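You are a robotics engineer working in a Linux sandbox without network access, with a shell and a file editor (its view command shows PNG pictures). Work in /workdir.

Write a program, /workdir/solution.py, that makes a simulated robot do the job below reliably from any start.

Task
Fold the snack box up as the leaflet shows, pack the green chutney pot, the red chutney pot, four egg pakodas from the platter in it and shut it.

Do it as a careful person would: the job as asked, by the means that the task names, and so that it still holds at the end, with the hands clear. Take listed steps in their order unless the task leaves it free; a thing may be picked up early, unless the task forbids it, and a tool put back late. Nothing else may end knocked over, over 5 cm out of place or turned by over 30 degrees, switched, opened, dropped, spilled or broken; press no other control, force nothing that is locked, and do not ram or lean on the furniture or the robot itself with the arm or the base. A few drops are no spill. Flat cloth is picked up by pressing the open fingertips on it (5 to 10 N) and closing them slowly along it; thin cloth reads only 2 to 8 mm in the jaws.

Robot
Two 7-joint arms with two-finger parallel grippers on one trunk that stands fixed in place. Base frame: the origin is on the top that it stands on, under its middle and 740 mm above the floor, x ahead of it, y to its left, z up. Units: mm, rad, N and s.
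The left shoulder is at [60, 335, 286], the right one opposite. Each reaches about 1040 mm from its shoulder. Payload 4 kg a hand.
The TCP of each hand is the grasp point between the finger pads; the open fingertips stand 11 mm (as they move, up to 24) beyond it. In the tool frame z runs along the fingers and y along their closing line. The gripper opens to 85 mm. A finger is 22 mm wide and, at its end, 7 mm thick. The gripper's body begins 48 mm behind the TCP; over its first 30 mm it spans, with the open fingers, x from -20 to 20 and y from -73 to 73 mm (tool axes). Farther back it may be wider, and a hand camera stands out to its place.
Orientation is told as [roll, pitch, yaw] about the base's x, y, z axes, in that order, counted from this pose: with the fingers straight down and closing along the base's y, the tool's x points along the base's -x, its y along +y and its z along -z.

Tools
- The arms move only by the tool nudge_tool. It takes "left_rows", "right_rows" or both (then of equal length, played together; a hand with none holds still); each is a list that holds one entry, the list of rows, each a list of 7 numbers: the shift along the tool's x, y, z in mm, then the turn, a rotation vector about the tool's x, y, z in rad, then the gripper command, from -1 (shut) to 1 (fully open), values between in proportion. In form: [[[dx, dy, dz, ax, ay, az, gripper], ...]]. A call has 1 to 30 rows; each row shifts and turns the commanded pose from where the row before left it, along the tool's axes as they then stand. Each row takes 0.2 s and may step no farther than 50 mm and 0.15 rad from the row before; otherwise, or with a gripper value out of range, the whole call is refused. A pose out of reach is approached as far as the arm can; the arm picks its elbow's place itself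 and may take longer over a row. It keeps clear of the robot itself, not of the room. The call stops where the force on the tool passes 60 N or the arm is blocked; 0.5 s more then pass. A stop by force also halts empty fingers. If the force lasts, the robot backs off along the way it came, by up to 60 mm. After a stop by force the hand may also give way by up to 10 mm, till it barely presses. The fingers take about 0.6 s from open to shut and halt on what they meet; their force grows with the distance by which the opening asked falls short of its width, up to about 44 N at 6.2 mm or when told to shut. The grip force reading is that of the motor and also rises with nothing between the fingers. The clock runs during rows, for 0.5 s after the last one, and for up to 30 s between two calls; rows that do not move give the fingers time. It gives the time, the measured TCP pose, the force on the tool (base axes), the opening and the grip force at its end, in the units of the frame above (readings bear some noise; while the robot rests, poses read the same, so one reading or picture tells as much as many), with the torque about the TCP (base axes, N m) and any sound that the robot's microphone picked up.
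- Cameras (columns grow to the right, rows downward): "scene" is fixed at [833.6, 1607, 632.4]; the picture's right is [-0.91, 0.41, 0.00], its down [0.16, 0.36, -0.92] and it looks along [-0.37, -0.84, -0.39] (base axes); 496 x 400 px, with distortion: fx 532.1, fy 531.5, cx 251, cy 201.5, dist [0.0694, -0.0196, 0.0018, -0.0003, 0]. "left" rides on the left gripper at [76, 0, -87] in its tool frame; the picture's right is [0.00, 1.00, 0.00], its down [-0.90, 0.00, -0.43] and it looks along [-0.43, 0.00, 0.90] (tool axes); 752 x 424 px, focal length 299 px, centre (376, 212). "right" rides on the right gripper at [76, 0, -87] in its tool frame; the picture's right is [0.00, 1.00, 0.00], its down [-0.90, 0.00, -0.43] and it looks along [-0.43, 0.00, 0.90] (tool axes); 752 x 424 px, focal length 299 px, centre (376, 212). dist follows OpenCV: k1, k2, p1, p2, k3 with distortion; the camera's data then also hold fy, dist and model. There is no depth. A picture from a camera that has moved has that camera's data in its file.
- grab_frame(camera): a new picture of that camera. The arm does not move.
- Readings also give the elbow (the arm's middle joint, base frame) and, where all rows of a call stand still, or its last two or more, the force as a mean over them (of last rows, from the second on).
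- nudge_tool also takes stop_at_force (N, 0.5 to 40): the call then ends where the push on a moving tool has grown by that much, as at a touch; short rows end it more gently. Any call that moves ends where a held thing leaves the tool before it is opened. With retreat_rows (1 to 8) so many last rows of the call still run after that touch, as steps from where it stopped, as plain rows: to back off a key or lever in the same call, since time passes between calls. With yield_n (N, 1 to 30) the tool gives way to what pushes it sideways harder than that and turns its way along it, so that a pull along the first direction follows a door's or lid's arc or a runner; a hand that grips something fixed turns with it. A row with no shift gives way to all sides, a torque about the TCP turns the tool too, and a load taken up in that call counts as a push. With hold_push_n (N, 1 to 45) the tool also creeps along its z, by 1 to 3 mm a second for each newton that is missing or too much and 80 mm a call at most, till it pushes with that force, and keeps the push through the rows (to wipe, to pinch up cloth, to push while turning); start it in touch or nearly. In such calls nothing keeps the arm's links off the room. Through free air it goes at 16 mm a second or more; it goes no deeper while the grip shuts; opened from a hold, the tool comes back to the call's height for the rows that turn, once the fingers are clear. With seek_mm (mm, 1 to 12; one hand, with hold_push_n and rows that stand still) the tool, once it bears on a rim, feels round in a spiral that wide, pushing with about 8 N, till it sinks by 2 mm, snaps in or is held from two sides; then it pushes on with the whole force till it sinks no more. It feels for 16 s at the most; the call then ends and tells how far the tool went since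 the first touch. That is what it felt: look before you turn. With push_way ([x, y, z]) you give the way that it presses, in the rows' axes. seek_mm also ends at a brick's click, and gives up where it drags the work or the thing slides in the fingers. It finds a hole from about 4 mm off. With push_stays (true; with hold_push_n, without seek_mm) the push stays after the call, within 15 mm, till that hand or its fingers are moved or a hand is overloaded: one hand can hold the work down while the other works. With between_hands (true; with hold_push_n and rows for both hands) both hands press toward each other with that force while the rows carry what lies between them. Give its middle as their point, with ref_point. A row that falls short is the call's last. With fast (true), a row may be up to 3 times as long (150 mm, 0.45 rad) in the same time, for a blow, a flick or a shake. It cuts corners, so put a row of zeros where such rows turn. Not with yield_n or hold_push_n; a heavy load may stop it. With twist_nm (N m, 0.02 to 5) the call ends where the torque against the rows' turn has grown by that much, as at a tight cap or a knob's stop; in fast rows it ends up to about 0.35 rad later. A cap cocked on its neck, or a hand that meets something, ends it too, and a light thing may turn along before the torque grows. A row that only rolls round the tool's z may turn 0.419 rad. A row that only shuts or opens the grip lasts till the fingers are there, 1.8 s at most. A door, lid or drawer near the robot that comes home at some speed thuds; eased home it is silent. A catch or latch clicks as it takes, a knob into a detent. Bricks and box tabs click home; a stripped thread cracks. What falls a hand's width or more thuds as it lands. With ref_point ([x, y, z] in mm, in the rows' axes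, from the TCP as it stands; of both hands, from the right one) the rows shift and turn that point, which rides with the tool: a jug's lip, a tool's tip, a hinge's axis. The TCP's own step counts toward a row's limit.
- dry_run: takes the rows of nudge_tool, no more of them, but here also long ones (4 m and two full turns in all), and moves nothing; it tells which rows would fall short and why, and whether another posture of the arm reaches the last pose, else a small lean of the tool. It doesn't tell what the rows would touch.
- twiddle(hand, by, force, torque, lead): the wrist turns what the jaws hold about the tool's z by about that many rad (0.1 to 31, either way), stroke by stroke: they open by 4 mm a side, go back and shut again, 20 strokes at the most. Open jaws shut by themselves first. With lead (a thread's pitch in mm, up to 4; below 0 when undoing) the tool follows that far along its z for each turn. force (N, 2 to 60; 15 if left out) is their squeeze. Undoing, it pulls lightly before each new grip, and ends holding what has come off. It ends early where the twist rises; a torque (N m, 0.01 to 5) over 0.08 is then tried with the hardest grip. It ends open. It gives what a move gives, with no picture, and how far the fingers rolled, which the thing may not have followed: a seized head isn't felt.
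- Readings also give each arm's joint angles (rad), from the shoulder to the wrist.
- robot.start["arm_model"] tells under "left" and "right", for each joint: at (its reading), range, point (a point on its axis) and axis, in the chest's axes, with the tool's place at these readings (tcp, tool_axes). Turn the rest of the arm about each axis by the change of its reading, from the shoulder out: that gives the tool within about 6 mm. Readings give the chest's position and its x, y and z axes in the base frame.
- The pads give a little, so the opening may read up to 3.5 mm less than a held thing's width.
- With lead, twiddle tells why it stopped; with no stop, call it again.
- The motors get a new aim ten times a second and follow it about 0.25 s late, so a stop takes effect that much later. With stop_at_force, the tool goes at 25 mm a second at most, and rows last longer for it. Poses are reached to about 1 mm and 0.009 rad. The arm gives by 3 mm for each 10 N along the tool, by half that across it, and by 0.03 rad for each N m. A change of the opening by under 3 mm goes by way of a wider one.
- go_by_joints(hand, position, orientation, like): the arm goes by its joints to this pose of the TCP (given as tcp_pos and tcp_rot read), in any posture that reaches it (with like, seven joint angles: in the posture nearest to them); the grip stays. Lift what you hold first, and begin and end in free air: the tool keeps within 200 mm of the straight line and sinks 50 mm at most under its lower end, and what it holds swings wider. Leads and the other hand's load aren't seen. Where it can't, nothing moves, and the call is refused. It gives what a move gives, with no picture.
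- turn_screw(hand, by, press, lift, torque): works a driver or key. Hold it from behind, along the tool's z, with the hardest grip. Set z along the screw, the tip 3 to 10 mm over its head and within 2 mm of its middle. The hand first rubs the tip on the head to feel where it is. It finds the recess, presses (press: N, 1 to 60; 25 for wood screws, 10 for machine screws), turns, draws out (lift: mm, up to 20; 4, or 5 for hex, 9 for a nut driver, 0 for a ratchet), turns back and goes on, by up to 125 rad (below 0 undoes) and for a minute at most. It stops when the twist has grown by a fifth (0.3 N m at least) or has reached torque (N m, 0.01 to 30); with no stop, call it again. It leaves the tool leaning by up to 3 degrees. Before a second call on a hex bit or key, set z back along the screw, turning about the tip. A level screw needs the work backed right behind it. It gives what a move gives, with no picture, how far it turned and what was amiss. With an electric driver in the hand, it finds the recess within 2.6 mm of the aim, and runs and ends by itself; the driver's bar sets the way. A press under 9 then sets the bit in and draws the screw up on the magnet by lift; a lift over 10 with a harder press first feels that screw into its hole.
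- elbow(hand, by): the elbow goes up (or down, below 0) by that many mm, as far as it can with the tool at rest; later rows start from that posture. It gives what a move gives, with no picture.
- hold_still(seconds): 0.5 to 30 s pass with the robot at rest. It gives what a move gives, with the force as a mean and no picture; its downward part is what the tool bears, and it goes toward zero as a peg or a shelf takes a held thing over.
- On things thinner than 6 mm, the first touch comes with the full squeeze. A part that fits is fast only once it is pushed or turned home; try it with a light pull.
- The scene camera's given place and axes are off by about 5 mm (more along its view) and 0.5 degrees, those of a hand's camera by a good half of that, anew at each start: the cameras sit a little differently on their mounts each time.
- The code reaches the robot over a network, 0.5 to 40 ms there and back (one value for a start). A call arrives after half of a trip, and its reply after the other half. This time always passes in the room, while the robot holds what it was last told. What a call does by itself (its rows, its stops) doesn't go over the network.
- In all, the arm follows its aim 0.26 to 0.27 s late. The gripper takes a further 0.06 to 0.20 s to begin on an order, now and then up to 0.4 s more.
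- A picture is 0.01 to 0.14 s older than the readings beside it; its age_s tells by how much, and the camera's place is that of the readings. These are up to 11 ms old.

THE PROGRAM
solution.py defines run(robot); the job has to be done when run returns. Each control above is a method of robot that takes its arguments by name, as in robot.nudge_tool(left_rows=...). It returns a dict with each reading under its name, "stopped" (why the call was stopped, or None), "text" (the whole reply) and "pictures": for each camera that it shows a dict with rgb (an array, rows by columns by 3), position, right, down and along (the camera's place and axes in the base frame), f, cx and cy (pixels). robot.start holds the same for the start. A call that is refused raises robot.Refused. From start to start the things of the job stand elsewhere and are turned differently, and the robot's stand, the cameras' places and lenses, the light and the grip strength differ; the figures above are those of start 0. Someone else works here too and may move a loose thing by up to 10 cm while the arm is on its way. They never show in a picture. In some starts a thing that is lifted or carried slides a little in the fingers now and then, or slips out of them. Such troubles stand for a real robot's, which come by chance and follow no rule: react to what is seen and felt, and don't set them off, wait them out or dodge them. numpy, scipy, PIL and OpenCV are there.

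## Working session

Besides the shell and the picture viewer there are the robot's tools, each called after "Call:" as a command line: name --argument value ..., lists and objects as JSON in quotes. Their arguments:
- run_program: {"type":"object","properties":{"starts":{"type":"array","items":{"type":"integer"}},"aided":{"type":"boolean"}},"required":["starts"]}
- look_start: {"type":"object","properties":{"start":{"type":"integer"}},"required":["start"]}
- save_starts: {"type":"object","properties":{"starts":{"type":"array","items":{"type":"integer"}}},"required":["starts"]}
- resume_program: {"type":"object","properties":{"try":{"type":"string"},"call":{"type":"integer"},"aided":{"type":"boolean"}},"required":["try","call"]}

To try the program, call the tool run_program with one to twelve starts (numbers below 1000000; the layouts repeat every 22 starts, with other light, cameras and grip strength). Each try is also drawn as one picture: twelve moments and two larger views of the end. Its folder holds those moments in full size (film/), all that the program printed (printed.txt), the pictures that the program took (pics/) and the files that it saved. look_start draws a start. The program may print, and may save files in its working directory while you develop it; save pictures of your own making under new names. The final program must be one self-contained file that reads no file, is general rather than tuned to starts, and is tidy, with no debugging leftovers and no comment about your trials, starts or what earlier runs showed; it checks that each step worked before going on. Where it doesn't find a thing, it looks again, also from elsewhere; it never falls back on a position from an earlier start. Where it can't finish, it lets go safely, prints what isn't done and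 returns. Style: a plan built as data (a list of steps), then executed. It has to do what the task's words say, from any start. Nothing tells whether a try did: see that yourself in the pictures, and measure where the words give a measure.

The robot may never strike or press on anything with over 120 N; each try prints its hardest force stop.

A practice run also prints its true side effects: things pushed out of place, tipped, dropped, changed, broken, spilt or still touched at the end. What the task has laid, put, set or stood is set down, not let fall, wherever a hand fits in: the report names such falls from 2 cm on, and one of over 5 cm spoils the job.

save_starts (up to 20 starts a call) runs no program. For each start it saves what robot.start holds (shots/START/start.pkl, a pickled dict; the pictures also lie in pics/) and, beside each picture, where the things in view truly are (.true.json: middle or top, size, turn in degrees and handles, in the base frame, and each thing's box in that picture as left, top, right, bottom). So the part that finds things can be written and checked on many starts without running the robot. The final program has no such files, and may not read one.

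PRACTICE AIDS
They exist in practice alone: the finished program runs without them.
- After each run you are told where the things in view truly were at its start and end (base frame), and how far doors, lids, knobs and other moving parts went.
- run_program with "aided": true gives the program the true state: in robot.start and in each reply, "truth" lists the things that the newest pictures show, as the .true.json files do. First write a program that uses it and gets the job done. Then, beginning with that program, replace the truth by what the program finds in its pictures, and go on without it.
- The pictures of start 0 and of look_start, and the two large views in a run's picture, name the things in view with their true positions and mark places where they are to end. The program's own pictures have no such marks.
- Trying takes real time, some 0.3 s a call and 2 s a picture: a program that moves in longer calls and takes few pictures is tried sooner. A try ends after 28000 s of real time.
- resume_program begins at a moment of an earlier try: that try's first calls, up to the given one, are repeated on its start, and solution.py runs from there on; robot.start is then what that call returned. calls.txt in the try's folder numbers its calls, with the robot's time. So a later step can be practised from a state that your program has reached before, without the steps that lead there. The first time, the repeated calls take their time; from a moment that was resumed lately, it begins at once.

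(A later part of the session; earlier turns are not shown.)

```bash
cd /workdir; cat dev/lg; for s in 23 48 31 42 38 41 28 43 49 52 35 36; do echo -n "$s:$(grep -o click runs/081_start$s/log.txt | wc -l) "; done; echo; dev/lg 081_start23 231 310 150; cat dev/psheet.py
```

```text
#!/bin/bash
# lg RUN from to [width]
awk -v a=$2 -v b=$3 '{n=substr($1,2)+0} n>=a&&n<=b' /workdir/runs/$1/log.txt | sed 's/hardest press of base.*//; s/nudg/n/' | cut -c1-${4:-130}
23:0 48:2 31:0 42:2 38:2 41:2 28:2 43:2 49:2 52:2 35:2 36:2 
@231 fw: lw82 rw82 fw54 t382 [828s]
#232 t385 n5 | L -30,143,125 F-0,1,0 w0 g25 de4 | R 98,57,179 F-0,0,0 w57 g0 de10 
#233 t387 n6 | L -36,90,98 F0,-0,-0 w0 g24 de3 | R 87,72,164 F-0,-1,0 w57 g0 de20 
#234 t389 n6 | L -43,32,73 F-0,0,0 w0 g24 de6 | R 124,2,94 F0,-1,-1 w57 g0 de10 
#238 t390 n4 | L -45,32,6 F-1,0,5 w0 g20 de5 
#239 t392 n6 | L -45,32,5 F0,-3,25 w0 g20 de3 
#240 t398 n18 | L -45,32,5 F0,-3,25 w0 g20 de3 | R 81,-0,23 F-10,4,10 w54 g26 de36 
#241 t399 n3 | L -45,33,75 F-0,-0,0 w0 g24 de6 
#242 t401 n4 | L 88,65,83 F-0,1,-0 w0 g24 de2 
#243 t402 n3 | L 87,65,62 F-1,-0,4 w0 g20 de4 
#244 t404 n6 | L 88,65,60 F-1,-8,34 w0 g20 de3 
#245 t405 n3 | L 89,65,59 F0,-8,33 w0 g20 de1 | R 88,-2,18 F-4,1,11 w54 g24 de37 
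#246 t406 n3 | L 89,65,59 F2,-8,34 w0 g20 de5 | R 89,-2,18 F-2,1,18 w54 g24 de39 
#247 t407 n3 | L 92,66,56 F8,-8,30 w0 g20 de6 | R 93,-2,14 F3,1,20 w53 g24 de38 
#248 t408 n3 | L 92,67,56 F6,-6,33 w0 g20 de5 | R 92,-1,14 F1,1,12 w52 g25 de39 
#249 t409 n3 | L 92,67,56 F5,-6,34 w0 g20 de5 | R 92,-1,14 F-0,2,13 w52 g24 de39 
#250 t410 n3 | L 92,67,55 F6,-6,33 w0 g20 de5 | R 92,-1,14 F1,3,18 w52 g25 de38 
#251 t411 n3 | L 92,67,55 F5,-6,34 w0 g20 de5 | R 92,-1,14 F-1,3,9 w52 g24 de38 
#252 t413 n3 | L 92,68,55 F4,-6,33 w0 g20 de5 | R 91,-0,14 F-4,4,9 w52 g25 de38 
#253 t414 n3 | L 91,68,55 F4,-5,34 w0 g20 de5 | R 91,0,14 F-1,2,-0 w52 g24 de40 
#254 t416 n4 | L 91,68,55 F4,-4,34 w0 g20 de5 | R 91,0,14 F-2,3,0 w52 g24 de39 
#255 t416 n2 | L 83,64,71 F0,-1,-0 w0 g25 de4 
#256 t417 n1 | L 88,63,84 F-1,-0,-0 w0 g24 de5 
#257 t418 n3 | R 90,-1,79 F-0,2,-11 w54 g27 de43 
#258 t421 n6 | L -102,205,236 F0,1,0 w0 g24 de7 | R 41,50,187 F1,-1,-1 w53 g27 de85 
#259 t422 elbo0 | R 41,50,187 F-0,-0,-0 w53 g28 de30  right hand OOR: row 1
#262 t427 n5 | R 43,9,222 F-1,-0,-0 w52 g28 de56 
#263 t428 elbo0 | R 43,9,222 F-1,1,-1 w52 g29 de47  right hand OOR: row 1
#264 t430 n5 | R 45,-26,260 F-2,0,-0 w52 g29 de86 
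#265 t431 elbo0 | R 45,-25,260 F-0,-1,-1 w52 g29 de53  right hand OOR: row 1
#266 t433 n5 | R 52,-57,301 F-1,2,1 w52 g29 de114 
#267 t435 elbo0 | R 51,-58,300 F-0,2,1 w52 g29 de46  right hand OOR: row 1
#270 t443 n8 | L -418,149,167 F0,0,0 w0 g24 de29 | R 8,-36,255 F0,0,-0 w52 g30 de65 
#271 t445 elbo0 | R 9,-37,256 F-0,1,-1 w52 g30 de34  right hand OOR: row 1
#272 t446 n1 | L -454,124,159 F-0,0,0 w0 g24 de28 | R 2,-35,252 F-1,-0,4 w52 g31 de36 
#275 t454 n5 | R 53,-17,274 F-1,1,-0 w52 g30 de59 
#276 t455 elbo0 | R 53,-17,274 F0,1,-0 w52 g30 de50  right hand OOR: row 1
#277 t456 n5 | R 89,-3,293 F-0,0,-0 w52 g29 de106 
#278 t458 elbo0 | R 89,-3,292 F-0,-0,-1 w52 g30 de50  right hand OOR: row 1
#279 t459 n2 | R 102,2,299 F-0,-0,-1 w52 g29 de88 
#280 t460 elbo0 | R 102,2,299 F0,0,-1 w52 g30 de66  right hand OOR: row 1
#283 t467 n4 | R 70,15,283 F0,-0,-0 w52 g29 de113 
#284 t469 elbo0 | R 70,15,284 F-1,-1,-1 w52 g29 de57  right hand OOR: row 1
#285 t470 n4 | R 29,36,258 F0,2,-2 w52 g29 de75 
#286 t471 elbo0 | R 29,36,258 F-1,4,-2 w52 g29 de45  right hand OOR: row 1
#287 t472 n1 | R 15,45,251 F0,5,-2 w53 g26 de61  the left upper arm leant on something, up to 5 N
#288 t474 elbo0 | R 15,45,251 F1,5,-1 w54 g26 de62  right hand OOR: row 1 the left upper arm leant on something, up to 4 N
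#291 t480 n1 | L -454,124,159 F0,0,-0 w0 g24 de28 LT1r
#292 t482 n1 | L -455,122,173 F0,0,1 w0 g24 de28 
#293 t482 n1 | R 15,41,263 F-1,0,0 w34 g0 de59 
#294 t483 elbo0 | R 15,41,263 F1,-0,-0 w34 g0 de43  right hand OOR: row 1
#295 t485 n3 | R 39,50,178 F-1,0,1 w34 g0 de36 
#298 t490 n5 | R 44,12,215 F1,-1,1 w34 g0 de68 
#299 t491 elbo0 | R 44,12,214 F-0,-1,0 w34 g0 de34  right hand OOR: row 1
#300 t493 n5 | R 49,-24,255 F-1,-0,1 w34 g0 de76 
#301 t494 elbo0 | R 49,-24,255 F-1,-1,-0 w34 g0 de42  right hand OOR: row 1
#302 t496 n5 | R 55,-56,299 F0,0,-0 w34 g0 de120 
#303 t498 elbo0 | R 55,-56,298 F-0,-1,-0 w34 g0 de48  right hand OOR: row 1
#306 t506 n5 | R 93,-77,264 F1,-0,0 w34 g0 de49 
#307 t507 n3 | R 93,-28,249 F-0,1,0 w34 g0 de85 
#308 t508 elbo0 | R 93,-28,249 F0,0,0 w34 g0 de34  right hand OOR: row 1
@310 recover: lfe90/84 lw91 rfe90/84 iw95/74 fw90/8 wt85/0 t508 [1151s]
@310 fw:  t508 [1151s]
import sys
exec(open('/workdir/dev/aid.py').read())
def sheet(ims,cols,out='/workdir/dev/sheet.png',W=500,H=282):
    o=[]
    for t,a in ims:
        a=np.clip(a,0,255).astype(np.uint8)
        if a.ndim==2: a=np.dstack([a]*3)
        if a.shape[1]==496: a=a[60:340]
        a=cv2.resize(a[...,::-1],(W,H),interpolation=cv2.INTER_AREA).copy(); cv2.putText(a,t,(3,14),0,0.45,(0,0,255),1); o.append(a)
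    while len(o)%cols: o.append(o[0]*0)
    cv2.imwrite(out,np.vstack([np.hstack(o[i:i+cols]) for i in range(0,len(o),cols)]))
if __name__=='__main__':
    ims=[]
    for n in sys.argv[2:]:
        f=glob.glob(f'/workdir/runs/{sys.argv[1]}/p{int(n):03d}_*.pkl')[0]; d=load(f); ims.append((os.path.basename(f)[:-4]+' '+d['tag'],d['shot']['rgb']))
    sheet(ims,3)
```

```bash
cd /workdir; cat dev/parts/f_steps.py; grep -n "def lock_stroke" -A48 dev/parts/b_strokes.py
```

```text
# ---------------------------------------------------------------- the steps

FRONT_EARS = {'left front ear', 'right front ear'}
SLOTS = np.array([(u, v, CARD) for u in (-53, -3, 46) for v in (-34, 34)])     # where the food is set


def underlay(*names):
    """Points that must lie on the table for work on these panels."""
    outlines = [PANELS[name].outline for name in names]
    return np.vstack([outline.mean(0) + 0.7 * (outline - outline.mean(0)) for outline in outlines])


def swept(name, states):
    return np.vstack([card_points(angles, family(name)) for angles in states])


def flap_stroke(name, corners, states, held, force, places, **more):
    work = flap_choices(name, corners, places).clear_of(states, family(name) | FRONT_EARS)
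    return Stroke(work, holding_choices(held).clear_of(states), force, np.cross(PANELS[name].out, UP),
                  sweep=swept(name, states[:1]), support=underlay(held, name), **more)


def fold_stroke(name, angles, until, dwell):
    held = 'lid' if PANELS[name].parent == 'lid' else 'floor'
    places = (-20, 0, 20) if held == 'lid' else (-50, -25, 0, 25, 50)
    states = [angles, {**angles, name: 90}, {**angles, name: min(until, 150)}]
    start = angles.get(name, 0)
    corners = folding_corners(PANELS[name].width, start, min(until + (6 if start > 30 else 0), 165))
    return flap_stroke(name, corners, states, held, 38, places, peak=-5, dwell=dwell,
                       strut=-STRUT_FORCE * PANELS[name].out if start < 30 else None)


def ear_stroke(name, angles):
    states = [{**angles, name: angle} for angle in (angles.get(name, 0), 20, 90)]
    work = ear_choices(name, angles, 142, 84 if 'front' in name else 90).clear_of(states, {name, PANELS[name].parent})
    return Stroke(work, holding_choices().clear_of(states), 20, peak=-6, dwell=8, sweep=swept(name, states))


def front_stroke(name, angles):
    states = [angles, {**angles, name: 90}]
    return flap_stroke(name, front_corners(), states, 'floor', 35, (-40, -20, 0, 20, 40), peak=-6, dwell=8,
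                       strut=-14 * U)


def lock_stroke(name, angles):
    front = family(name) | FRONT_EARS
    return Stroke(roll_choices().clear_of([angles], front), locking_choices().clear_of([angles], front), 25)


def raise_stroke(name, angles):
    states = [{**angles, name: wall, 'lid': lid} for wall, lid in ((0, 0), (45, -5), (90, -10))]
    holds = holding_choices().clear_of(states)
    backward = carry(holds.keys[:, 0], fingertip(HOLD_OPENING) * UP[None])[:, 0, 0] < 10    # else the box tips
    return Stroke(raising_choices(), holds.only(backward), 35, peak=-7, dwell=8, sweep=swept(name, states))


def shut_stroke(name, angles):
    """A lid that an earlier attempt has left half shut needs no leading up, and the box no holding."""
    lid, wall, flap = (angles.get(panel, 0) for panel in (name, 'back wall', 'lid flap'))
    leading = lid < 35 or wall < 72
    moments = LEAVING if leading else [(lid - 14, 175, 90, 12)]
    lower = np.clip(0.18 * (50 - flap), -2, 5)    # brings the flap's edge to the same height
    moments = moments + [(angle + lower, *corner) for angle, *corner in TUCKING[:2]] + TUCKING[2:]
    work = shutting_choices(moments, leading, np.clip(lid, 0, 42) * leading)
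    states = [{**angles, 'back wall': angle, name: 0} for angle in (20, 50)] if leading else [angles]
    return Stroke(work, tucking_choices(moments, len(work.openings)), 20 * leading, dwell=8,
                  peak=-len(LIFT_OFF), handover=-len(moments) - len(LIFT_OFF), sweep=swept(name, states))


@dataclass
class Fold:
    """A step of the folding. It has worked if its panel then stands at the angle low or more."""
    title: str
    panel: str
    maker: object           # (panel, angles) -> Stroke
    action: str             # the method of Job that plays the stroke
    low: float
    usual: float
    others: dict = field(default_factory=dict)      # the angles at which it usually leaves other panels
    also: tuple = ()        # other panels that may end at any angle
    mishaps: tuple = ()     # angles at which the panels may stand if it works only in part

    def after(self, angles):
        return {**angles, **self.others, self.panel: self.usual}

    def outcomes(self, angles):
        return [self.after(angles), angles, *({**angles, **mishap} for mishap in self.mishaps)]

    def watched(self):
        return [self.panel, *self.also]

    def done(self, angles):
        return angles.get(self.panel, 0) >= self.low


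@dataclass
class Pack:
    """A piece of food to be set in the box."""
    title: str
    kind: str
    slot: int

    def after(self, angles):
        return angles


def side_wall(side):
    ears = {f'{side} {end} ear': -44 for end in ('front', 'back')}
    return Fold(f'raise the {side} wall', f'{side} wall', partial(fold_stroke, until=163, dwell=8), 'perform',
                84, 96, ears, tuple(ears))


def ear(side, end):
    return Fold(f'turn the {side} {end} ear in', f'{side} {end} ear', ear_stroke, 'perform',
                60 if end == 'front' else 76, 80,
                {f'{side} wall': 89})


def wing(side):
    return Fold(f'crease the {side} wing', f'{side} wing', partial(fold_stroke, until=155, dwell=8), 'perform',
                84, 88)


# The steps of one entry may be done in any order.
PLAN = [
    [side_wall('left'), side_wall('right')],
    [ear('left', 'front'), ear('right', 'front')],
    [Fold('crease the inner wall', 'inner wall', partial(fold_stroke, until=160, dwell=0), 'perform', 66, 81)],
    [Fold('raise the front wall', 'front wall', front_stroke, 'perform', 40, 54)],
    [Fold('roll the inner wall down till its tabs click', 'front wall', lock_stroke, 'lock', 82, 90,
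          LOCKED | {'left wall': 89, 'right wall': 89},
          mishaps=({'front wall': 53, 'wall top': 45, 'inner wall': 74},))],
    [ear('left', 'back'), ear('right', 'back')],
    [wing('left'), wing('right'),
     Fold("crease the lid's flap", 'lid flap', partial(fold_stroke, until=100, dwell=4), 'perform', 42, 54)],
    [Fold('raise the back wall', 'back wall', raise_stroke, 'perform', 18, 30, {'lid': -3}, ('lid',),
          ({'back wall': 13, 'lid': 34},))],
    [Pack('pack the green chutney pot', 'green', 0)],
    [Pack('pack the red chutney pot', 'red', 1)],
    *([Pack(f'pack egg pakoda {count} of 4', 'pakoda', 1 + count)] for count in (1, 2, 3, 4)),
    [Fold('shut the lid with its flaps inside', 'lid', shut_stroke, 'shut', 86, 91,
          {'back wall': 90, 'lid flap': 90, 'left back ear': 90, 'right back ear': 90},
          ('back wall', 'lid flap'),
          tuple({'back wall': wall, 'lid': lid, 'lid flap': flap}
                for wall, lid, flap in ((20, 45, 54), (55, 30, 54), (88, 40, 45), (88, 55, 0), (88, 72, 0))))],
]
```

```bash
cd /workdir; dev/lg 081_start48 235 254 150; dev/lg 081_start31 288 322 150; grep -n "ROLL" dev/parts/*.py | head; grep -n "def roll_choices" -B22 -A42 dev/parts/b_strokes.py; ls runs/081_start23/p2[2-6]*
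```

```text
@235 fw: lw85 fw52 t400 [834s]
#236 t404 n10 | L -10,20,76 F-1,-0,-0 w0 g22 de3 | R 127,-0,92 F0,-0,-1 w56 g0 de19 
#240 t406 n4 | L -10,20,7 F1,2,8 w0 g20 de16 
#241 t408 n6 | L -10,20,7 F7,-0,26 w0 g20 de19 
#242 t412 n18 | L -12,20,7 F2,-2,24 w0 g20 de21 | R 85,-1,13 F-6,-2,0 w12 g16 de9 
#243 t413 n3 | L -8,24,72 F1,-0,1 w0 g23 de4 
#244 t414 n1 | L -10,20,83 F0,-1,-0 w0 g22 de5 
#245 t415 n2 | L 86,43,86 F-1,1,-0 w0 g22 de8 
#246 t416 n3 | L 86,42,63 F1,-0,5 w0 g23 de14 
#247 t418 n6 | L 84,43,59 F1,-8,34 w0 g22 de20  heard: click, click
#248 t419 n4 | L 83,43,58 F-1,-7,34 w0 g23 de24 | R 90,-1,15 F0,-0,0 w34 g0 de11 
#249 t420 n2 | L 90,45,71 F0,-0,0 w0 g23 de7 
#250 t421 n1 | L 86,43,86 F-0,0,0 w0 g23 de4 
#251 t422 n3 | R 89,-1,80 F1,-0,0 w34 g0 de5 
#252 t425 n7 | L 57,-52,247 F0,0,0 w0 g22 de23 | R -71,-236,239 F1,1,0 w34 g0 de23 
@254 fw: rfe90 lfe90 iw95/88 fw90 wt85/92 t425 [889s]
@288 fw: lw84 fw51 t484 [1010s]
#289 t489 n14 | L 24,-32,103 F0,0,-0 w0 g27 de29 | R 27,-82,251 F1,-1,0 w56 g0 de24 
#290 t491 n5 | L -10,21,76 F0,0,-0 w0 g26 de33 | R 129,-1,91 F-0,1,0 w56 g0 de6 
#294 t492 n4 | L -11,21,7 F2,1,5 w0 g22 de38 
#295 t494 n6 | L -11,21,7 F7,-1,27 w0 g23 de43 
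#296 t498 n18 | L -14,21,7 F2,-1,25 w0 g23 de43 | R 82,-2,21 F-6,-1,7 w55 g28 de37 
#297 t500 n3 | L -6,23,69 F0,-1,-0 w0 g27 de26 
#298 t500 n1 | L -9,22,84 F-0,-0,0 w0 g26 de24 
#299 t502 n2 | L 86,41,87 F0,-1,-0 w0 g27 de32 
#300 t503 n3 | L 86,42,63 F0,0,3 w0 g23 de40 
#301 t505 n6 | L 86,43,60 F5,-6,35 w0 g23 de46 
#302 t506 n3 | L 88,43,59 F8,-6,37 w0 g23 de45 | R 87,-2,16 F-9,-6,2 w54 g26 de45 
#303 t507 n3 | L 86,43,59 F5,-4,36 w0 g23 de45 | R 86,-2,13 F-9,-5,8 w54 g25 de42 
#304 t508 n3 | L 87,44,59 F6,-4,37 w0 g23 de44 | R 87,-1,13 F-8,-3,14 w55 g23 de42 
#305 t510 n3 | L 86,44,59 F5,-4,36 w0 g22 de44 | R 86,-1,14 F-10,-6,3 w54 g25 de40 
#306 t511 n3 | L 86,44,59 F7,-2,36 w0 g23 de44 | R 86,-1,14 F-9,-6,3 w53 g24 de41 
#307 t512 n3 | L 87,44,59 F6,-4,36 w0 g23 de44 | R 87,-1,13 F-9,-3,16 w54 g24 de41 
#308 t513 n3 | L 86,45,59 F5,-3,35 w0 g23 de44 | R 86,-1,13 F-9,-4,5 w53 g24 de42 
#309 t514 n3 | L 86,45,59 F6,-3,35 w0 g23 de44 | R 86,-1,13 F-8,-4,4 w53 g24 de43 
#310 t516 n3 | L 84,45,59 F3,-3,35 w0 g23 de44 | R 84,-1,14 F-1,-0,-1 w52 g28 de42 
#311 t517 n4 | L 84,45,58 F3,-2,35 w0 g23 de44 | R 84,-1,14 F-3,0,2 w52 g27 de43 
#312 t518 n2 | L 89,46,70 F0,-0,1 w0 g26 de35 
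#313 t519 n1 | L 87,42,86 F1,-1,-0 w0 g28 de30 
#314 t520 n3 | R 86,1,76 F-3,-0,-21 w52 g30 de25 
#315 t523 n10 | L 138,29,167 F-1,0,0 w0 g27 de19 | R -78,-193,165 F0,1,-1 w52 g29 de16 
#316 t526 n8 | L 45,-56,237 F0,-1,0 w0 g26 de9 | R -345,-285,241 F0,-0,-0 w52 g28 de46 
#319 t531 n5 | L 48,-14,259 F0,0,0 w0 g26 de39 
#320 t532 n5 | L 51,22,279 F1,0,-0 w0 g26 de73 
#321 t534 elbo0 | L 50,21,279 F0,-1,0 w0 g26 de47  left hand OOR: row 1
#322 t535 n5 | L 52,51,297 F-0,-1,0 w0 g26 de133 
dev/parts/b_strokes.py:142:ROLLING = [(150, 72, 56, 30), (150, 50, 56, 30), (150, 34, 56, 30), (135, 34, 56, 30), (120, 37, 53, 30),
dev/parts/b_strokes.py:154:                      for u, z, opening, tilt in ROLLING])
dev/parts/b_strokes.py:156:    return Choices(np.array(paths), np.array([moment[2] for moment in ROLLING], float), np.array(costs))
dev/parts/b_strokes.py:164:        tips = [(u, 0.5 * v, CARD)] * (len(ROLLING) - 1) + [(87, v, 60)]
dev/parts/b_strokes.py:167:    return Choices(np.array(paths), np.zeros(len(ROLLING)), np.array(costs))
126-    #           wall angle, ear angle, rise, opening
127-    moments = [(angles[wall], start, rise, opening) for rise, opening in ((40, 36), (15, 36), (0, 36), (0, 36), (0, 0),
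128-                                                                          (0, 0), (0, 0))]
129-    moments += [(upright, angle, 0, 0) for angle in np.linspace(start, until, int(until - start) // 8 + 2)]
130-    moments += [(upright, until - 25, 0, 0), (89, until - 50, 0, 0), (89, 80, 0, 0), (89, 80, 0, 24), (89, 80, 12, 24),
131-                (89, 80, 42, 24)]
132-    frames = [shifted(panel_frames({wall: tilt, name: angle})[name], rise * UP) for tilt, angle, rise, _ in moments]
133-    paths, costs = [], []
134-    for lean, side in product((0, -12, 12, -24, 24), (1, -1)):
135-        axes = tool_axes(-cos(lean) * sv * V - sin(lean) * U, side * U)
136-        paths.append(frames @ tip_pose([122 * su, 128 * sv, CARD / 2] + 12 * axes[:, 2], axes))
137-        costs.append(0.25 * abs(lean))
138-    return Choices(np.array(paths), np.array([moment[3] for moment in moments], float), np.array(costs))
139-
140-
141-#          u and z of the outer fingertip, opening, tilt
142-ROLLING = [(150, 72, 56, 30), (150, 50, 56, 30), (150, 34, 56, 30), (135, 34, 56, 30), (120, 37, 53, 30),
143-           (105, 40, 49, 30), (93, 42, 47, 30), (92, 41, 46, 22), (92, 38, 45, 14), (92, 34, 42, 6), (92, 29, 39, 0),
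144-           (92, 24, 35, 0), (92, 20, 30, 0), (92, 17, 24, 0), (92, 15, 18, 0), (93, 14, 12, 0), (93, 14, 7, 0),
145-           (93, 14, 7, 0)]
146-
147-
148:def roll_choices():
149-    """The outer finger takes the front wall upright and backs it; the inner one rolls the inner wall down."""
150-    paths, costs = [], []
151-    for v, lean, side in product((0, -22, 22, -44, 44), (0, -12, 12, -24, 24), (1, -1)):
152-        axes = tool_axes(-cos(lean) * UP - sin(lean) * V, side * V)
153-        paths.append([tip_pose([u, v, z] - turn(V, tilt) @ U * opening / 2, turn(V, tilt) @ axes, opening)
154-                      for u, z, opening, tilt in ROLLING])
155-        costs.append(0.2 * abs(lean) + 0.004 * v ** 2)
156-    return Choices(np.array(paths), np.array([moment[2] for moment in ROLLING], float), np.array(costs))
157-
158-
159-def locking_choices():
160-    """The shut fingers hold the floor while the inner wall is rolled, then press on the wall's top."""
161-    paths, costs = [], []
162-    for u, v, lean, side in product((-10, -45), (-64, -42, 42, 64), (0, -12, 12, -22, 22, -32, 32), (1, -1)):
163-        axes = tool_axes(-cos(lean) * UP - sin(lean) * V, side * V)
164-        tips = [(u, 0.5 * v, CARD)] * (len(ROLLING) - 1) + [(87, v, 60)]
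165-        paths.append([tip_pose(tip + tip_reach(axes, UP) * UP, axes) for tip in tips])
166-        costs.append(0.2 * abs(lean))
167-    return Choices(np.array(paths), np.zeros(len(ROLLING)), np.array(costs))
168-
169-
170-def raising_choices():
171-    """The fingers pinch a wing near the lid's hinge and lift by it, so that the back wall's crease gives first.
172-    The pinch is light enough for the wing to turn in it."""
173-    #          back wall, rise, opening
174-    moments = [(0, rise, 30) for rise in (45, 15, 0, 0)] + [(0, 0, LIGHT_PINCH)] * 3
175-    moments += [(wall, 0, LIGHT_PINCH) for wall in (*range(6, 85, 6), 88, 76, 64, 52)]
176-    moments += [(52, rise, 30) for rise in (0, 0, 20, 50)]
177-    paths, costs = [], []
178-    for sv, start, side in product((1, -1), (-5, -18), (1, -1)):
179-        path, top = [], 0
180-        for wall, rise, _ in moments:
181-            top = max(top, wall)
182-            frame = panel_frames({'back wall': wall, 'lid': -top / 15})['lid']
183-            axes = turn(V, start + 0.4 * wall) @ tool_axes(-UP, side * U)
184-            pivot = carry(frame, np.array([[-215, 81.5 * sv, 32 + rise]]))[0]
185-            path.append(tip_pose(pivot + 14 * axes[:, 2], axes))
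186-        paths.append(path)
187-        costs.append(0.1 * abs(start))
188-    return Choices(np.array(paths), np.array([moment[2] for moment in moments], float), np.array(costs))
189-
190-
runs/081_start23/p230_right.pkl
runs/081_start23/p231_scene.pkl
runs/081_start23/p235_left.pkl
runs/081_start23/p236_right.pkl
runs/081_start23/p237_scene.pkl
runs/081_start23/p260_right.pkl
runs/081_start23/p261_scene.pkl
runs/081_start23/p268_right.pkl
runs/081_start23/p269_scene.pkl
```

```bash
cd /workdir; dev/lg 081_start41 218 236 150;  dev/lg 081_start41 259 272 150; echo; dev/lg 081_start28 194 210 150 | cut -c1-130; echo;  dev/lg 081_start35 198 215 150; dev/lg 081_start35 272 282 150; grep -n "inner wall\|wall top\|front wall" dev/parts/a_model.py dev/parts/b_strokes.py
```

```text
#218 t429 elbo0 | R -44,-34,71 F0,-1,-0 w0 g34 de6 
#222 t430 n4 | R -45,-33,4 F-1,-2,6 w0 g32 de3 
#223 t432 n6 | R -44,-31,3 F-5,-7,26 w0 g32 de4 
#224 t436 n18 | L 88,22,17 F-2,-3,4 w12 g20 de7 | R -44,-31,3 F-4,-7,26 w0 g32 de4 
#225 t438 n3 | R -47,-33,64 F1,0,0 w0 g34 de6 
#226 t439 n1 | R -44,-33,79 F0,-0,-1 w0 g34 de8 
#227 t440 n3 | R 86,-63,83 F-1,1,-1 w0 g34 de12 
#228 t441 n3 | R 89,-65,59 F0,-1,1 w0 g33 de9 
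#229 t443 n6 | R 96,-62,54 F6,-0,28 w0 g34 de14 
#230 t445 n6 | R 97,-62,53 F3,-5,36 w0 g34 de14 
#231 t446 n3 | L 90,24,15 F-4,3,8 w9 g12 de3 | R 97,-62,53 F2,-4,36 w0 g34 de14 
#232 t447 n3 | L 90,24,15 F-2,3,14 w9 g12 de2 | R 97,-62,53 F3,-3,35 w0 g34 de14 
#233 t448 n3 | L 90,23,11 F-2,3,14 w9 g13 de2 | R 97,-62,53 F3,-5,36 w0 g33 de14 
#234 t450 n3 | L 90,22,10 F-1,0,-0 w13 g1 de4 | R 97,-62,53 F4,-2,35 w0 g34 de14 
#235 t451 n3 | L 90,21,10 F-0,1,0 w9 g29 de4 | R 97,-62,53 F4,-2,36 w0 g34 de11 
#236 t453 n3 | L 90,21,10 F-3,3,14 w9 g29 de1 | R 97,-62,53 F3,-3,35 w0 g34 de11 
#259 t482 n2 | L 125,21,90 F-0,-1,-0 w56 g0 de28 | R -43,-22,74 F0,-1,-1 w0 g33 de63 
#260 t484 elbo0 | R -43,-22,74 F-0,1,0 w0 g33 de10 
#264 t486 n4 | R -44,-21,6 F1,-1,4 w0 g32 de5 
#265 t487 n6 | R -44,-21,5 F-3,-6,27 w0 g32 de5 
#266 t492 n18 | L 89,23,17 F2,-1,6 w9 g36 de7 | R -44,-21,5 F-4,-4,26 w0 g32 de5 
#267 t493 n3 | R -46,-23,66 F0,-0,1 w0 g34 de10 
#268 t494 n1 | R -45,-21,82 F1,-0,-0 w0 g33 de11 
#269 t496 n3 | R 88,-41,85 F-0,-1,-0 w0 g33 de18 
#270 t497 n3 | R 86,-42,61 F-0,-2,3 w0 g34 de13 
#271 t498 n6 | R 87,-42,59 F-5,-3,34 w0 g32 de16  heard: click, click
#272 t501 n4 | L 89,23,17 F0,-1,0 w34 g0 de9 | R 90,-42,59 F-2,-1,36 w0 g32 de16 

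#194 t339 n4 | L -45,32,8 F-1,-1,7 w0 g30 de17 
#195 t341 n6 | L -45,32,7 F-1,-5,24 w0 g30 de16 
#196 t345 n18 | L -45,32,7 F-2,-5,24 w0 g30 de16 | R 77,-20,29 F-8,-2,13 w22 g32 de79 
#197 t347 elbo0 | L -45,32,7 F-1,-5,24 w0 g30 de16 | R 83,-20,24 F-2,-3,9 w10 g10 de11 
#198 t348 n3 | L -45,34,76 F0,-0,-1 w0 g32 de15 
#199 t350 n3 | L 85,65,86 F0,-1,0 w0 g32 de5 
#200 t351 n3 | L 88,63,62 F0,-1,2 w0 g32 de7 
#201 t353 n6 | L 93,67,55 F7,-9,34 w0 g32 de4 
#202 t354 n3 | L 93,67,54 F7,-10,33 w0 g32 de5 | R 85,-19,21 F-7,1,15 w9 g12 de10 
#203 t355 n3 | L 93,67,54 F8,-10,34 w0 g33 de7 | R 85,-19,19 F-6,1,17 w9 g13 de11 
#204 t356 n3 | L 93,68,54 F8,-9,34 w0 g32 de7 | R 85,-19,15 F-6,1,16 w9 g13 de8 
#205 t358 n3 | L 93,68,54 F7,-8,33 w0 g32 de7 | R 89,-22,8 F-4,2,4 w14 g3 de7 
#206 t359 n3 | L 92,69,54 F7,-8,33 w0 g32 de7 | R 88,-22,8 F-5,2,3 w10 g26 de7 
#207 t360 n3 | L 92,69,54 F7,-7,33 w0 g32 de7 | R 88,-22,8 F-4,-1,12 w10 g26 de7 
#208 t361 n3 | L 92,69,54 F6,-6,34 w0 g32 de5 | R 90,-22,7 F-3,1,4 w13 g1 de7 
#209 t363 n3 | L 92,69,54 F7,-7,33 w0 g32 de8 | R 88,-22,8 F-5,3,3 w10 g40 de9 
#210 t365 n3 | L 92,69,54 F5,-6,34 w0 g32 de7 | R 88,-22,8 F-2,0,1 w14 g0 de10 

#201 t370 n4 | R -45,-33,4 F-1,-1,3 w0 g12 de7 
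#202 t372 n6 | R -44,-32,3 F-6,-6,25 w0 g12 de8 
#203 t376 n18 | L 88,21,16 F-2,2,3 w13 g17 de14 | R -44,-32,3 F-5,-6,25 w0 g12 de8 
#204 t377 n3 | R -45,-33,63 F0,1,-1 w0 g18 de8 
#205 t378 n1 | R -46,-31,81 F-0,0,0 w0 g18 de12 
#206 t379 n3 | R 85,-62,81 F-0,0,-0 w0 g18 de11 
#207 t380 n3 | R 89,-65,60 F0,-0,1 w0 g18 de12 
#208 t382 n6 | R 97,-63,54 F5,0,28 w0 g18 de13 
#209 t384 n6 | R 97,-63,54 F2,-4,37 w0 g18 de13 
#210 t385 n3 | L 90,20,15 F-1,-3,1 w9 g7 de15 | R 97,-63,54 F3,-3,36 w0 g18 de13 
#211 t386 n3 | L 90,20,13 F-1,-1,8 w9 g7 de15 | R 97,-63,54 F3,-1,35 w0 g18 de16 
#212 t387 n3 | L 90,21,8 F-0,-1,8 w9 g7 de18 | R 97,-63,53 F4,-2,35 w0 g17 de16 
#213 t388 n3 | L 89,22,10 F-1,1,-1 w13 g0 de17 | R 97,-63,53 F3,-1,34 w0 g18 de16 
#214 t390 n3 | L 89,22,10 F-1,1,0 w9 g10 de18 | R 97,-63,53 F4,-2,36 w0 g18 de16 
#215 t392 n3 | L 89,22,10 F-1,0,10 w9 g9 de19 | R 97,-63,53 F2,-0,35 w0 g18 de16 
#272 t458 n4 | R -10,-32,6 F-0,-0,5 w0 g12 de23 
#273 t459 n6 | R -9,-32,5 F-6,-6,26 w0 g12 de26 
#274 t463 n18 | L 90,21,17 F3,0,5 w9 g7 de5 | R -9,-32,5 F-5,-5,25 w0 g12 de26 
#275 t465 n3 | R -11,-36,64 F-0,-1,0 w0 g18 de27 
#276 t465 n1 | R -10,-31,82 F0,1,1 w0 g18 de32 
#277 t466 n2 | R 85,-65,85 F-0,0,-0 w0 g18 de27 
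#278 t467 n3 | R 89,-64,61 F1,-0,1 w0 g18 de29 
#279 t469 n6 | R 89,-64,59 F-8,-2,34 w0 g13 de31 
#280 t470 n3 | L 90,21,15 F3,-2,9 w11 g8 de4 | R 89,-64,59 F-7,-2,36 w0 g13 de30  heard: click, click
#281 t474 n4 | L 90,20,15 F0,1,0 w34 g0 de2 | R 93,-64,59 F-2,-0,34 w0 g13 de31 
#282 t475 n2 | R 84,-70,59 F1,1,3 w0 g18 de33 
dev/parts/a_model.py:4:middle of the box's floor, u toward the front wall, v toward the right wall and z up.
dev/parts/a_model.py:130:              'front wall': strip('floor', 91.4, 144.5, 86.5, 86.5),
dev/parts/a_model.py:131:              'wall top': strip('front wall', 144.5, 151.3, 83.3, 83.3),
dev/parts/a_model.py:132:              'inner wall': strip('wall top', 151.3, 201, 83.3, 80.5),
dev/parts/a_model.py:149:LOCKED = {'front wall': 90, 'wall top': 85, 'inner wall': 95, 'left front ear': 90, 'right front ear': 90}
dev/parts/b_strokes.py:75:    """Lifts the front wall by the edge that the folded inner wall makes, and pushes it home against the ears."""
dev/parts/b_strokes.py:149:    """The outer finger takes the front wall upright and backs it; the inner one rolls the inner wall down."""
dev/parts/b_strokes.py:160:    """The shut fingers hold the floor while the inner wall is rolled, then press on the wall's top."""
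dev/parts/b_strokes.py:231:    """The shut fingers hold the box by the front wall's top, then push the edge of the lid's flap in over it."""
dev/parts/b_strokes.py:269:    if angles.get('wall top', 0) > 80:
dev/parts/b_strokes.py:279:    return ways.clear_of([angles], {'left wall', 'right wall', *family('front wall')})
```

```bash
cd /workdir; for s in 42 38 43 49 52 36; do echo "== $s"; awk '/ fw: /{c++} c==1' runs/081_start$s/log.txt | grep -A12 "nudg18\|nudg1[0-9] .*F.*| [RL] [89][0-9],-\?[0-9]*,[12][0-9] " | grep "| [RL] [789][0-9],-\?[0-9]*,[12][0-9] " | sed 's/hardest press of base.*//; s/nudg/n/; s/ de[0-9]*//g' | cut -c1-130; done; sed -n 1,110p dev/parts/a_model.py
```

```text
== 42
#249 t426 n18 | L 88,22,15 F1,1,5 w11 g18 | R -44,-21,7 F-6,-0,26 w0 g33 
#255 t434 n3 | L 89,22,14 F2,1,4 w9 g13 | R 87,-41,62 F-7,1,36 w0 g34 
#256 t436 n3 | L 89,22,13 F3,0,10 w10 g14 | R 87,-41,61 F-8,2,35 w0 g35  heard: click, click
#257 t438 n4 | L 90,22,14 F-0,0,-1 w34 g0 | R 90,-41,60 F-3,4,34 w0 g34 
== 38
#209 t369 elbo0 | L -46,33,9 F-1,-4,25 w0 g25 | R 82,3,28 F-5,-2,13 w24 g28 
#215 t377 n3 | L 88,66,62 F-3,-11,33 w0 g25 | R 89,4,20 F0,4,11 w10 g16  heard: click, click
#216 t379 n4 | L 88,69,63 F-3,-7,33 w0 g25 | R 88,4,20 F0,0,-0 w34 g0 
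== 43
#234 t400 elbo0 | L -45,32,9 F-1,-3,24 w0 g21 | R 88,1,22 F3,-1,9 w11 g16 
#240 t409 n4 | L 87,65,62 F-3,-8,33 w0 g21 | R 89,0,19 F0,0,0 w34 g0 
== 49
#207 t378 n18 | L 83,20,18 F-8,-2,13 w22 g36 | R -44,-21,5 F-7,-2,26 w0 g34 
#213 t386 n3 | L 90,21,15 F-0,-3,6 w9 g16 | R 89,-42,61 F-4,-1,35 w0 g34 
#214 t387 n3 | L 90,21,13 F-1,-3,13 w10 g17 | R 88,-42,59 F-7,1,35 w0 g34  heard: click, click
#215 t390 n4 | L 90,21,14 F1,-1,-0 w34 g0 | R 91,-42,59 F-2,2,34 w0 g35 
== 52
#198 t359 elbo0 | L -10,33,7 F-2,-4,25 w0 g35 | R 86,-20,26 F3,-2,14 w10 g15 
#205 t368 n3 | L 95,69,55 F8,-9,34 w0 g36 | R 86,-20,23 F1,-1,20 w10 g17 
#206 t369 n3 | L 94,69,55 F7,-10,34 w0 g36 | R 86,-19,22 F1,-1,22 w10 g17 
#207 t370 n3 | L 95,70,54 F7,-8,33 w0 g36 | R 86,-19,19 F1,-2,24 w10 g18 
== 36
#232 t414 n18 | L 88,23,17 F-2,-1,5 w15 g18 | R -43,-30,5 F-5,-2,25 w0 g30 
#239 t422 n3 | L 89,23,15 F-3,2,6 w9 g12 | R 96,-66,55 F2,2,36 w0 g28 
#240 t424 n3 | L 89,22,14 F-2,2,14 w9 g15 | R 97,-66,55 F3,2,35 w0 g28 
#241 t425 n3 | L 89,22,11 F-3,2,16 w9 g16 | R 98,-66,54 F5,2,34 w0 g29 
#242 t427 n3 | L 90,22,11 F-1,0,0 w13 g0 | R 98,-67,53 F5,2,35 w0 g28 
#243 t428 n3 | L 90,21,10 F-3,-2,-1 w10 g25 | R 98,-67,53 F6,3,36 w0 g28 
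#244 t429 n3 | L 90,21,10 F-3,1,13 w10 g25 | R 98,-67,53 F6,2,36 w0 g28 
"""Folds the snack box, packs two chutney pots and four pakodas in it and shuts it.

Lengths are in mm and angles in degrees unless a name says otherwise. The box frame has its origin under the
middle of the box's floor, u toward the front wall, v toward the right wall and z up.
"""
import re
from contextlib import suppress
from dataclasses import dataclass, field, replace
from functools import lru_cache, partial
from itertools import groupby, product

import cv2
import numpy as np
from scipy import ndimage, optimize, sparse
from scipy.sparse import csgraph
from scipy.spatial import ConvexHull
from scipy.spatial.transform import Rotation

HANDS = ('left', 'right')
U, V, UP = np.eye(3)


class Trouble(Exception):
    """A step could not be done."""


class Stuck(Trouble):
    """Hands could not get to or past some poses."""

    def __init__(self, reason, tools):
        super().__init__(reason)
        self.tools = tools


def other(hand):
    return 'right' if hand == 'left' else 'left'


def sin(deg):
    return np.sin(np.radians(deg))


def cos(deg):
    return np.cos(np.radians(deg))


def unit(vector):
    return np.asarray(vector, float) / np.linalg.norm(vector, axis=-1, keepdims=True)


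def level(azimuth):
    return np.array([cos(azimuth), sin(azimuth), 0.0])


def azimuth_of(way):
    return np.degrees(np.arctan2(way[1], way[0]))


def wrap(deg):
    return (deg + 180) % 360 - 180


def turn(axis, deg):
    return Rotation.from_rotvec(np.radians(deg) * unit(axis)).as_matrix()


def tool_axes(z, x):
    """The tool's axes with the fingers along z and the camera as near to the side x as can be."""
    z = unit(z)
    x = unit(x - z * (z @ x))
    return np.column_stack([x, np.cross(z, x), z])


def pose(position, axes=np.eye(3)):
    matrix = np.eye(4)
    matrix[:3, :3], matrix[:3, 3] = axes, position
    return matrix


def flat_pose(x, y, heading):
    """Poses on the table; the arguments may be arrays of one shape."""
    zero = np.zeros(np.shape(heading))
    rows = [cos(heading), -sin(heading), zero, x, sin(heading), cos(heading), zero, y, zero, zero, zero + 1, zero,
            zero, zero, zero, zero + 1]
    return np.stack(rows, -1).reshape(*zero.shape, 4, 4)


def flat_place(matrix):
    return np.array([matrix[0, 3], matrix[1, 3], heading_of(matrix)])


def heading_of(matrix):
    return np.degrees(np.arctan2(matrix[1, 0], matrix[0, 0]))


def shifted(matrix, shift):
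    return pose(shift) @ matrix


def carry(matrix, points):
    """Points [..., n, 3] given in the frames matrix [..., 4, 4], told in the outer frame."""
    return points @ np.swapaxes(matrix[..., :3, :3], -1, -2) + matrix[..., None, :3, 3]


# ---------------------------------------------------------------- the blank

CARD = 3.2


@dataclass(frozen=True)
```

```bash
cd /workdir; dev/lg 081_start23 497 530 170; ls runs/081_start23/p5[0-3]*; dev/lg 081_start23 531 760 170 | grep -B2 "stopped" | head -30
```

```text
#497 t857 n6 | L -193,206,196 F-0,-0,-0 w50 g0 de2 | R -408,206,224 F0,0,-0 w30 g0 de51 
#498 t858 n1 | L -184,261,174 F0,1,0 w50 g0 de8 | R -418,221,236 F-1,-0,1 w30 g0 de51 
#500 t861 n5 | L -138,264,219 F-0,-1,1 w50 g0 de45 
#501 t863 n5 | L -98,260,264 F1,1,1 w50 g0 de88 
#502 t864 elbo0 | L -98,260,264 F0,-0,-0 w50 g0 de47  left hand OOR: row 1
#503 t866 n5 | L -63,249,309 F0,0,1 w50 g0 de116 
#504 t868 elbo0 | L -63,249,309 F0,1,1 w50 g0 de55  left hand OOR: row 1
#506 t869 n4 | L -80,198,307 F0,-0,0 w50 g0 de84 
#507 t871 elbo0 | L -79,198,307 F-1,-0,0 w50 g0 de42  left hand OOR: row 1
#509 t873 n4 | L -109,199,258 F-0,0,-0 w64 g0 de50 
#510 t874 n4 | L -135,200,209 F-1,-0,0 w64 g0 de86 
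#511 t875 elbo0 | L -134,200,210 F0,1,-1 w64 g0 de69  left hand OOR: row 1
#512 t877 n4 | L -139,227,158 F-0,0,1 w64 g0 de110 
#513 t878 elbo0 | L -139,227,159 F0,-0,0 w64 g0 de32  left hand OOR: row 1
#514 t880 n4 | L -130,261,109 F-0,-1,0 w64 g0 de74 
#515 t881 elbo0 | L -130,261,109 F-0,1,-0 w64 g0 de41  left hand OOR: row 1
#516 t882 n4 | L -71,338,59 F0,1,0 w64 g0 de84 
#517 t884 elbo0 | L -71,338,60 F0,-0,-0 w64 g0 de29  left hand OOR: row 1
#518 t885 n2 | L -45,390,77 F-0,-1,-1 w64 g0 de31 
#519 t885 n1 | L -45,390,77 F0,0,-0 w64 g0 de31 
#521 t886 n2 | L -54,387,34 F0,0,0 w64 g0 de18 
#523 t888 n5 | L -58,392,17 F-0,-0,2 w64 g0 de13 stopped in row 5 (left hand): the force on the tool changed by as much as was asked
#524 t889 n2 | L -59,391,64 F0,-0,1 w64 g0 de34  left hand OOR: row 2 (row 2: the arm would meet the other arm; short by 12.0 mm and 0.0 rad)
#525 t890 n1 | R -418,221,251 F-0,0,1 w30 g0 de46 
#526 t891 n8 | L -59,391,64 F-0,1,-0 w64 g0 de34  left hand OOR: row 1 (row 1: the arm would meet the other arm; short by 23.0 mm and 0.052 rad)
#527 t895 n16 | L -79,18,230 F1,-1,-0 w64 g0 de31 
#528 t895 n1 | L -57,-5,251 F1,0,0 w64 g0 de30 
@530 recover: rw84 rbe85 t895 [1916s]
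runs/081_start23/p505_left.pkl
runs/081_start23/p508_left.pkl
runs/081_start23/p520_left.pkl
runs/081_start23/p522_left.pkl
runs/081_start23/p529_left.pkl
runs/081_start23/p530_scene.pkl
runs/081_start23/p532_left.pkl
runs/081_start23/p538_left.pkl
#547 t919 n1 | L -45,384,76 F0,0,-1 w64 g0 de42 
#549 t920 n2 | L -56,386,33 F-1,-0,-1 w64 g0 de30 
#551 t921 n5 | L -60,389,17 F-0,-0,2 w64 g0 de26 stopped in row 5 (left hand): the force on the tool changed by as much as was asked
--
#576 t953 n1 | L -43,385,76 F-0,-0,0 w64 g0 de50 
#578 t954 n2 | L -54,390,34 F1,1,0 w64 g0 de43 
#580 t956 n5 | L -58,392,17 F1,-0,1 w64 g0 de33 stopped in row 5 (left hand): the force on the tool changed by as much as was asked
--
#614 t999 n1 | L -44,385,77 F-1,-0,0 w64 g0 de54 
#616 t1000 n2 | L -54,387,35 F0,-0,0 w64 g0 de38 
#618 t1002 n5 | L -59,391,17 F0,1,1 w64 g1 de33 stopped in row 5 (left hand): the force on the tool changed by as much as was asked
--
#647 t1045 n1 | L -51,388,77 F0,-0,-1 w64 g0 de45 
#649 t1046 n2 | L -56,386,35 F1,1,-1 w64 g0 de34 
#651 t1047 n5 | L -60,389,17 F1,-1,2 w64 g1 de29 stopped in row 5 (left hand): the force on the tool changed by as much as was asked
--
#708 t1116 n1 | L -47,385,75 F-0,-0,-0 w64 g0 de31 
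#710 t1117 n2 | L -54,388,32 F0,-0,0 w64 g0 de14 
#712 t1119 n5 | L -60,391,17 F0,-1,2 w64 g0 de13 stopped in row 5 (left hand): the force on the tool changed by as much as was asked
--
#740 t1164 elbo0 | L -42,385,74 F1,0,0 w64 g0 de42  left hand OOR: row 1
#742 t1165 n2 | L -56,387,33 F-0,-0,1 w64 g0 de26 
#744 t1167 n5 | L -61,390,17 F0,-1,2 w64 g0 de23 stopped in row 5 (left hand): the force on the tool changed by as much as was asked
```

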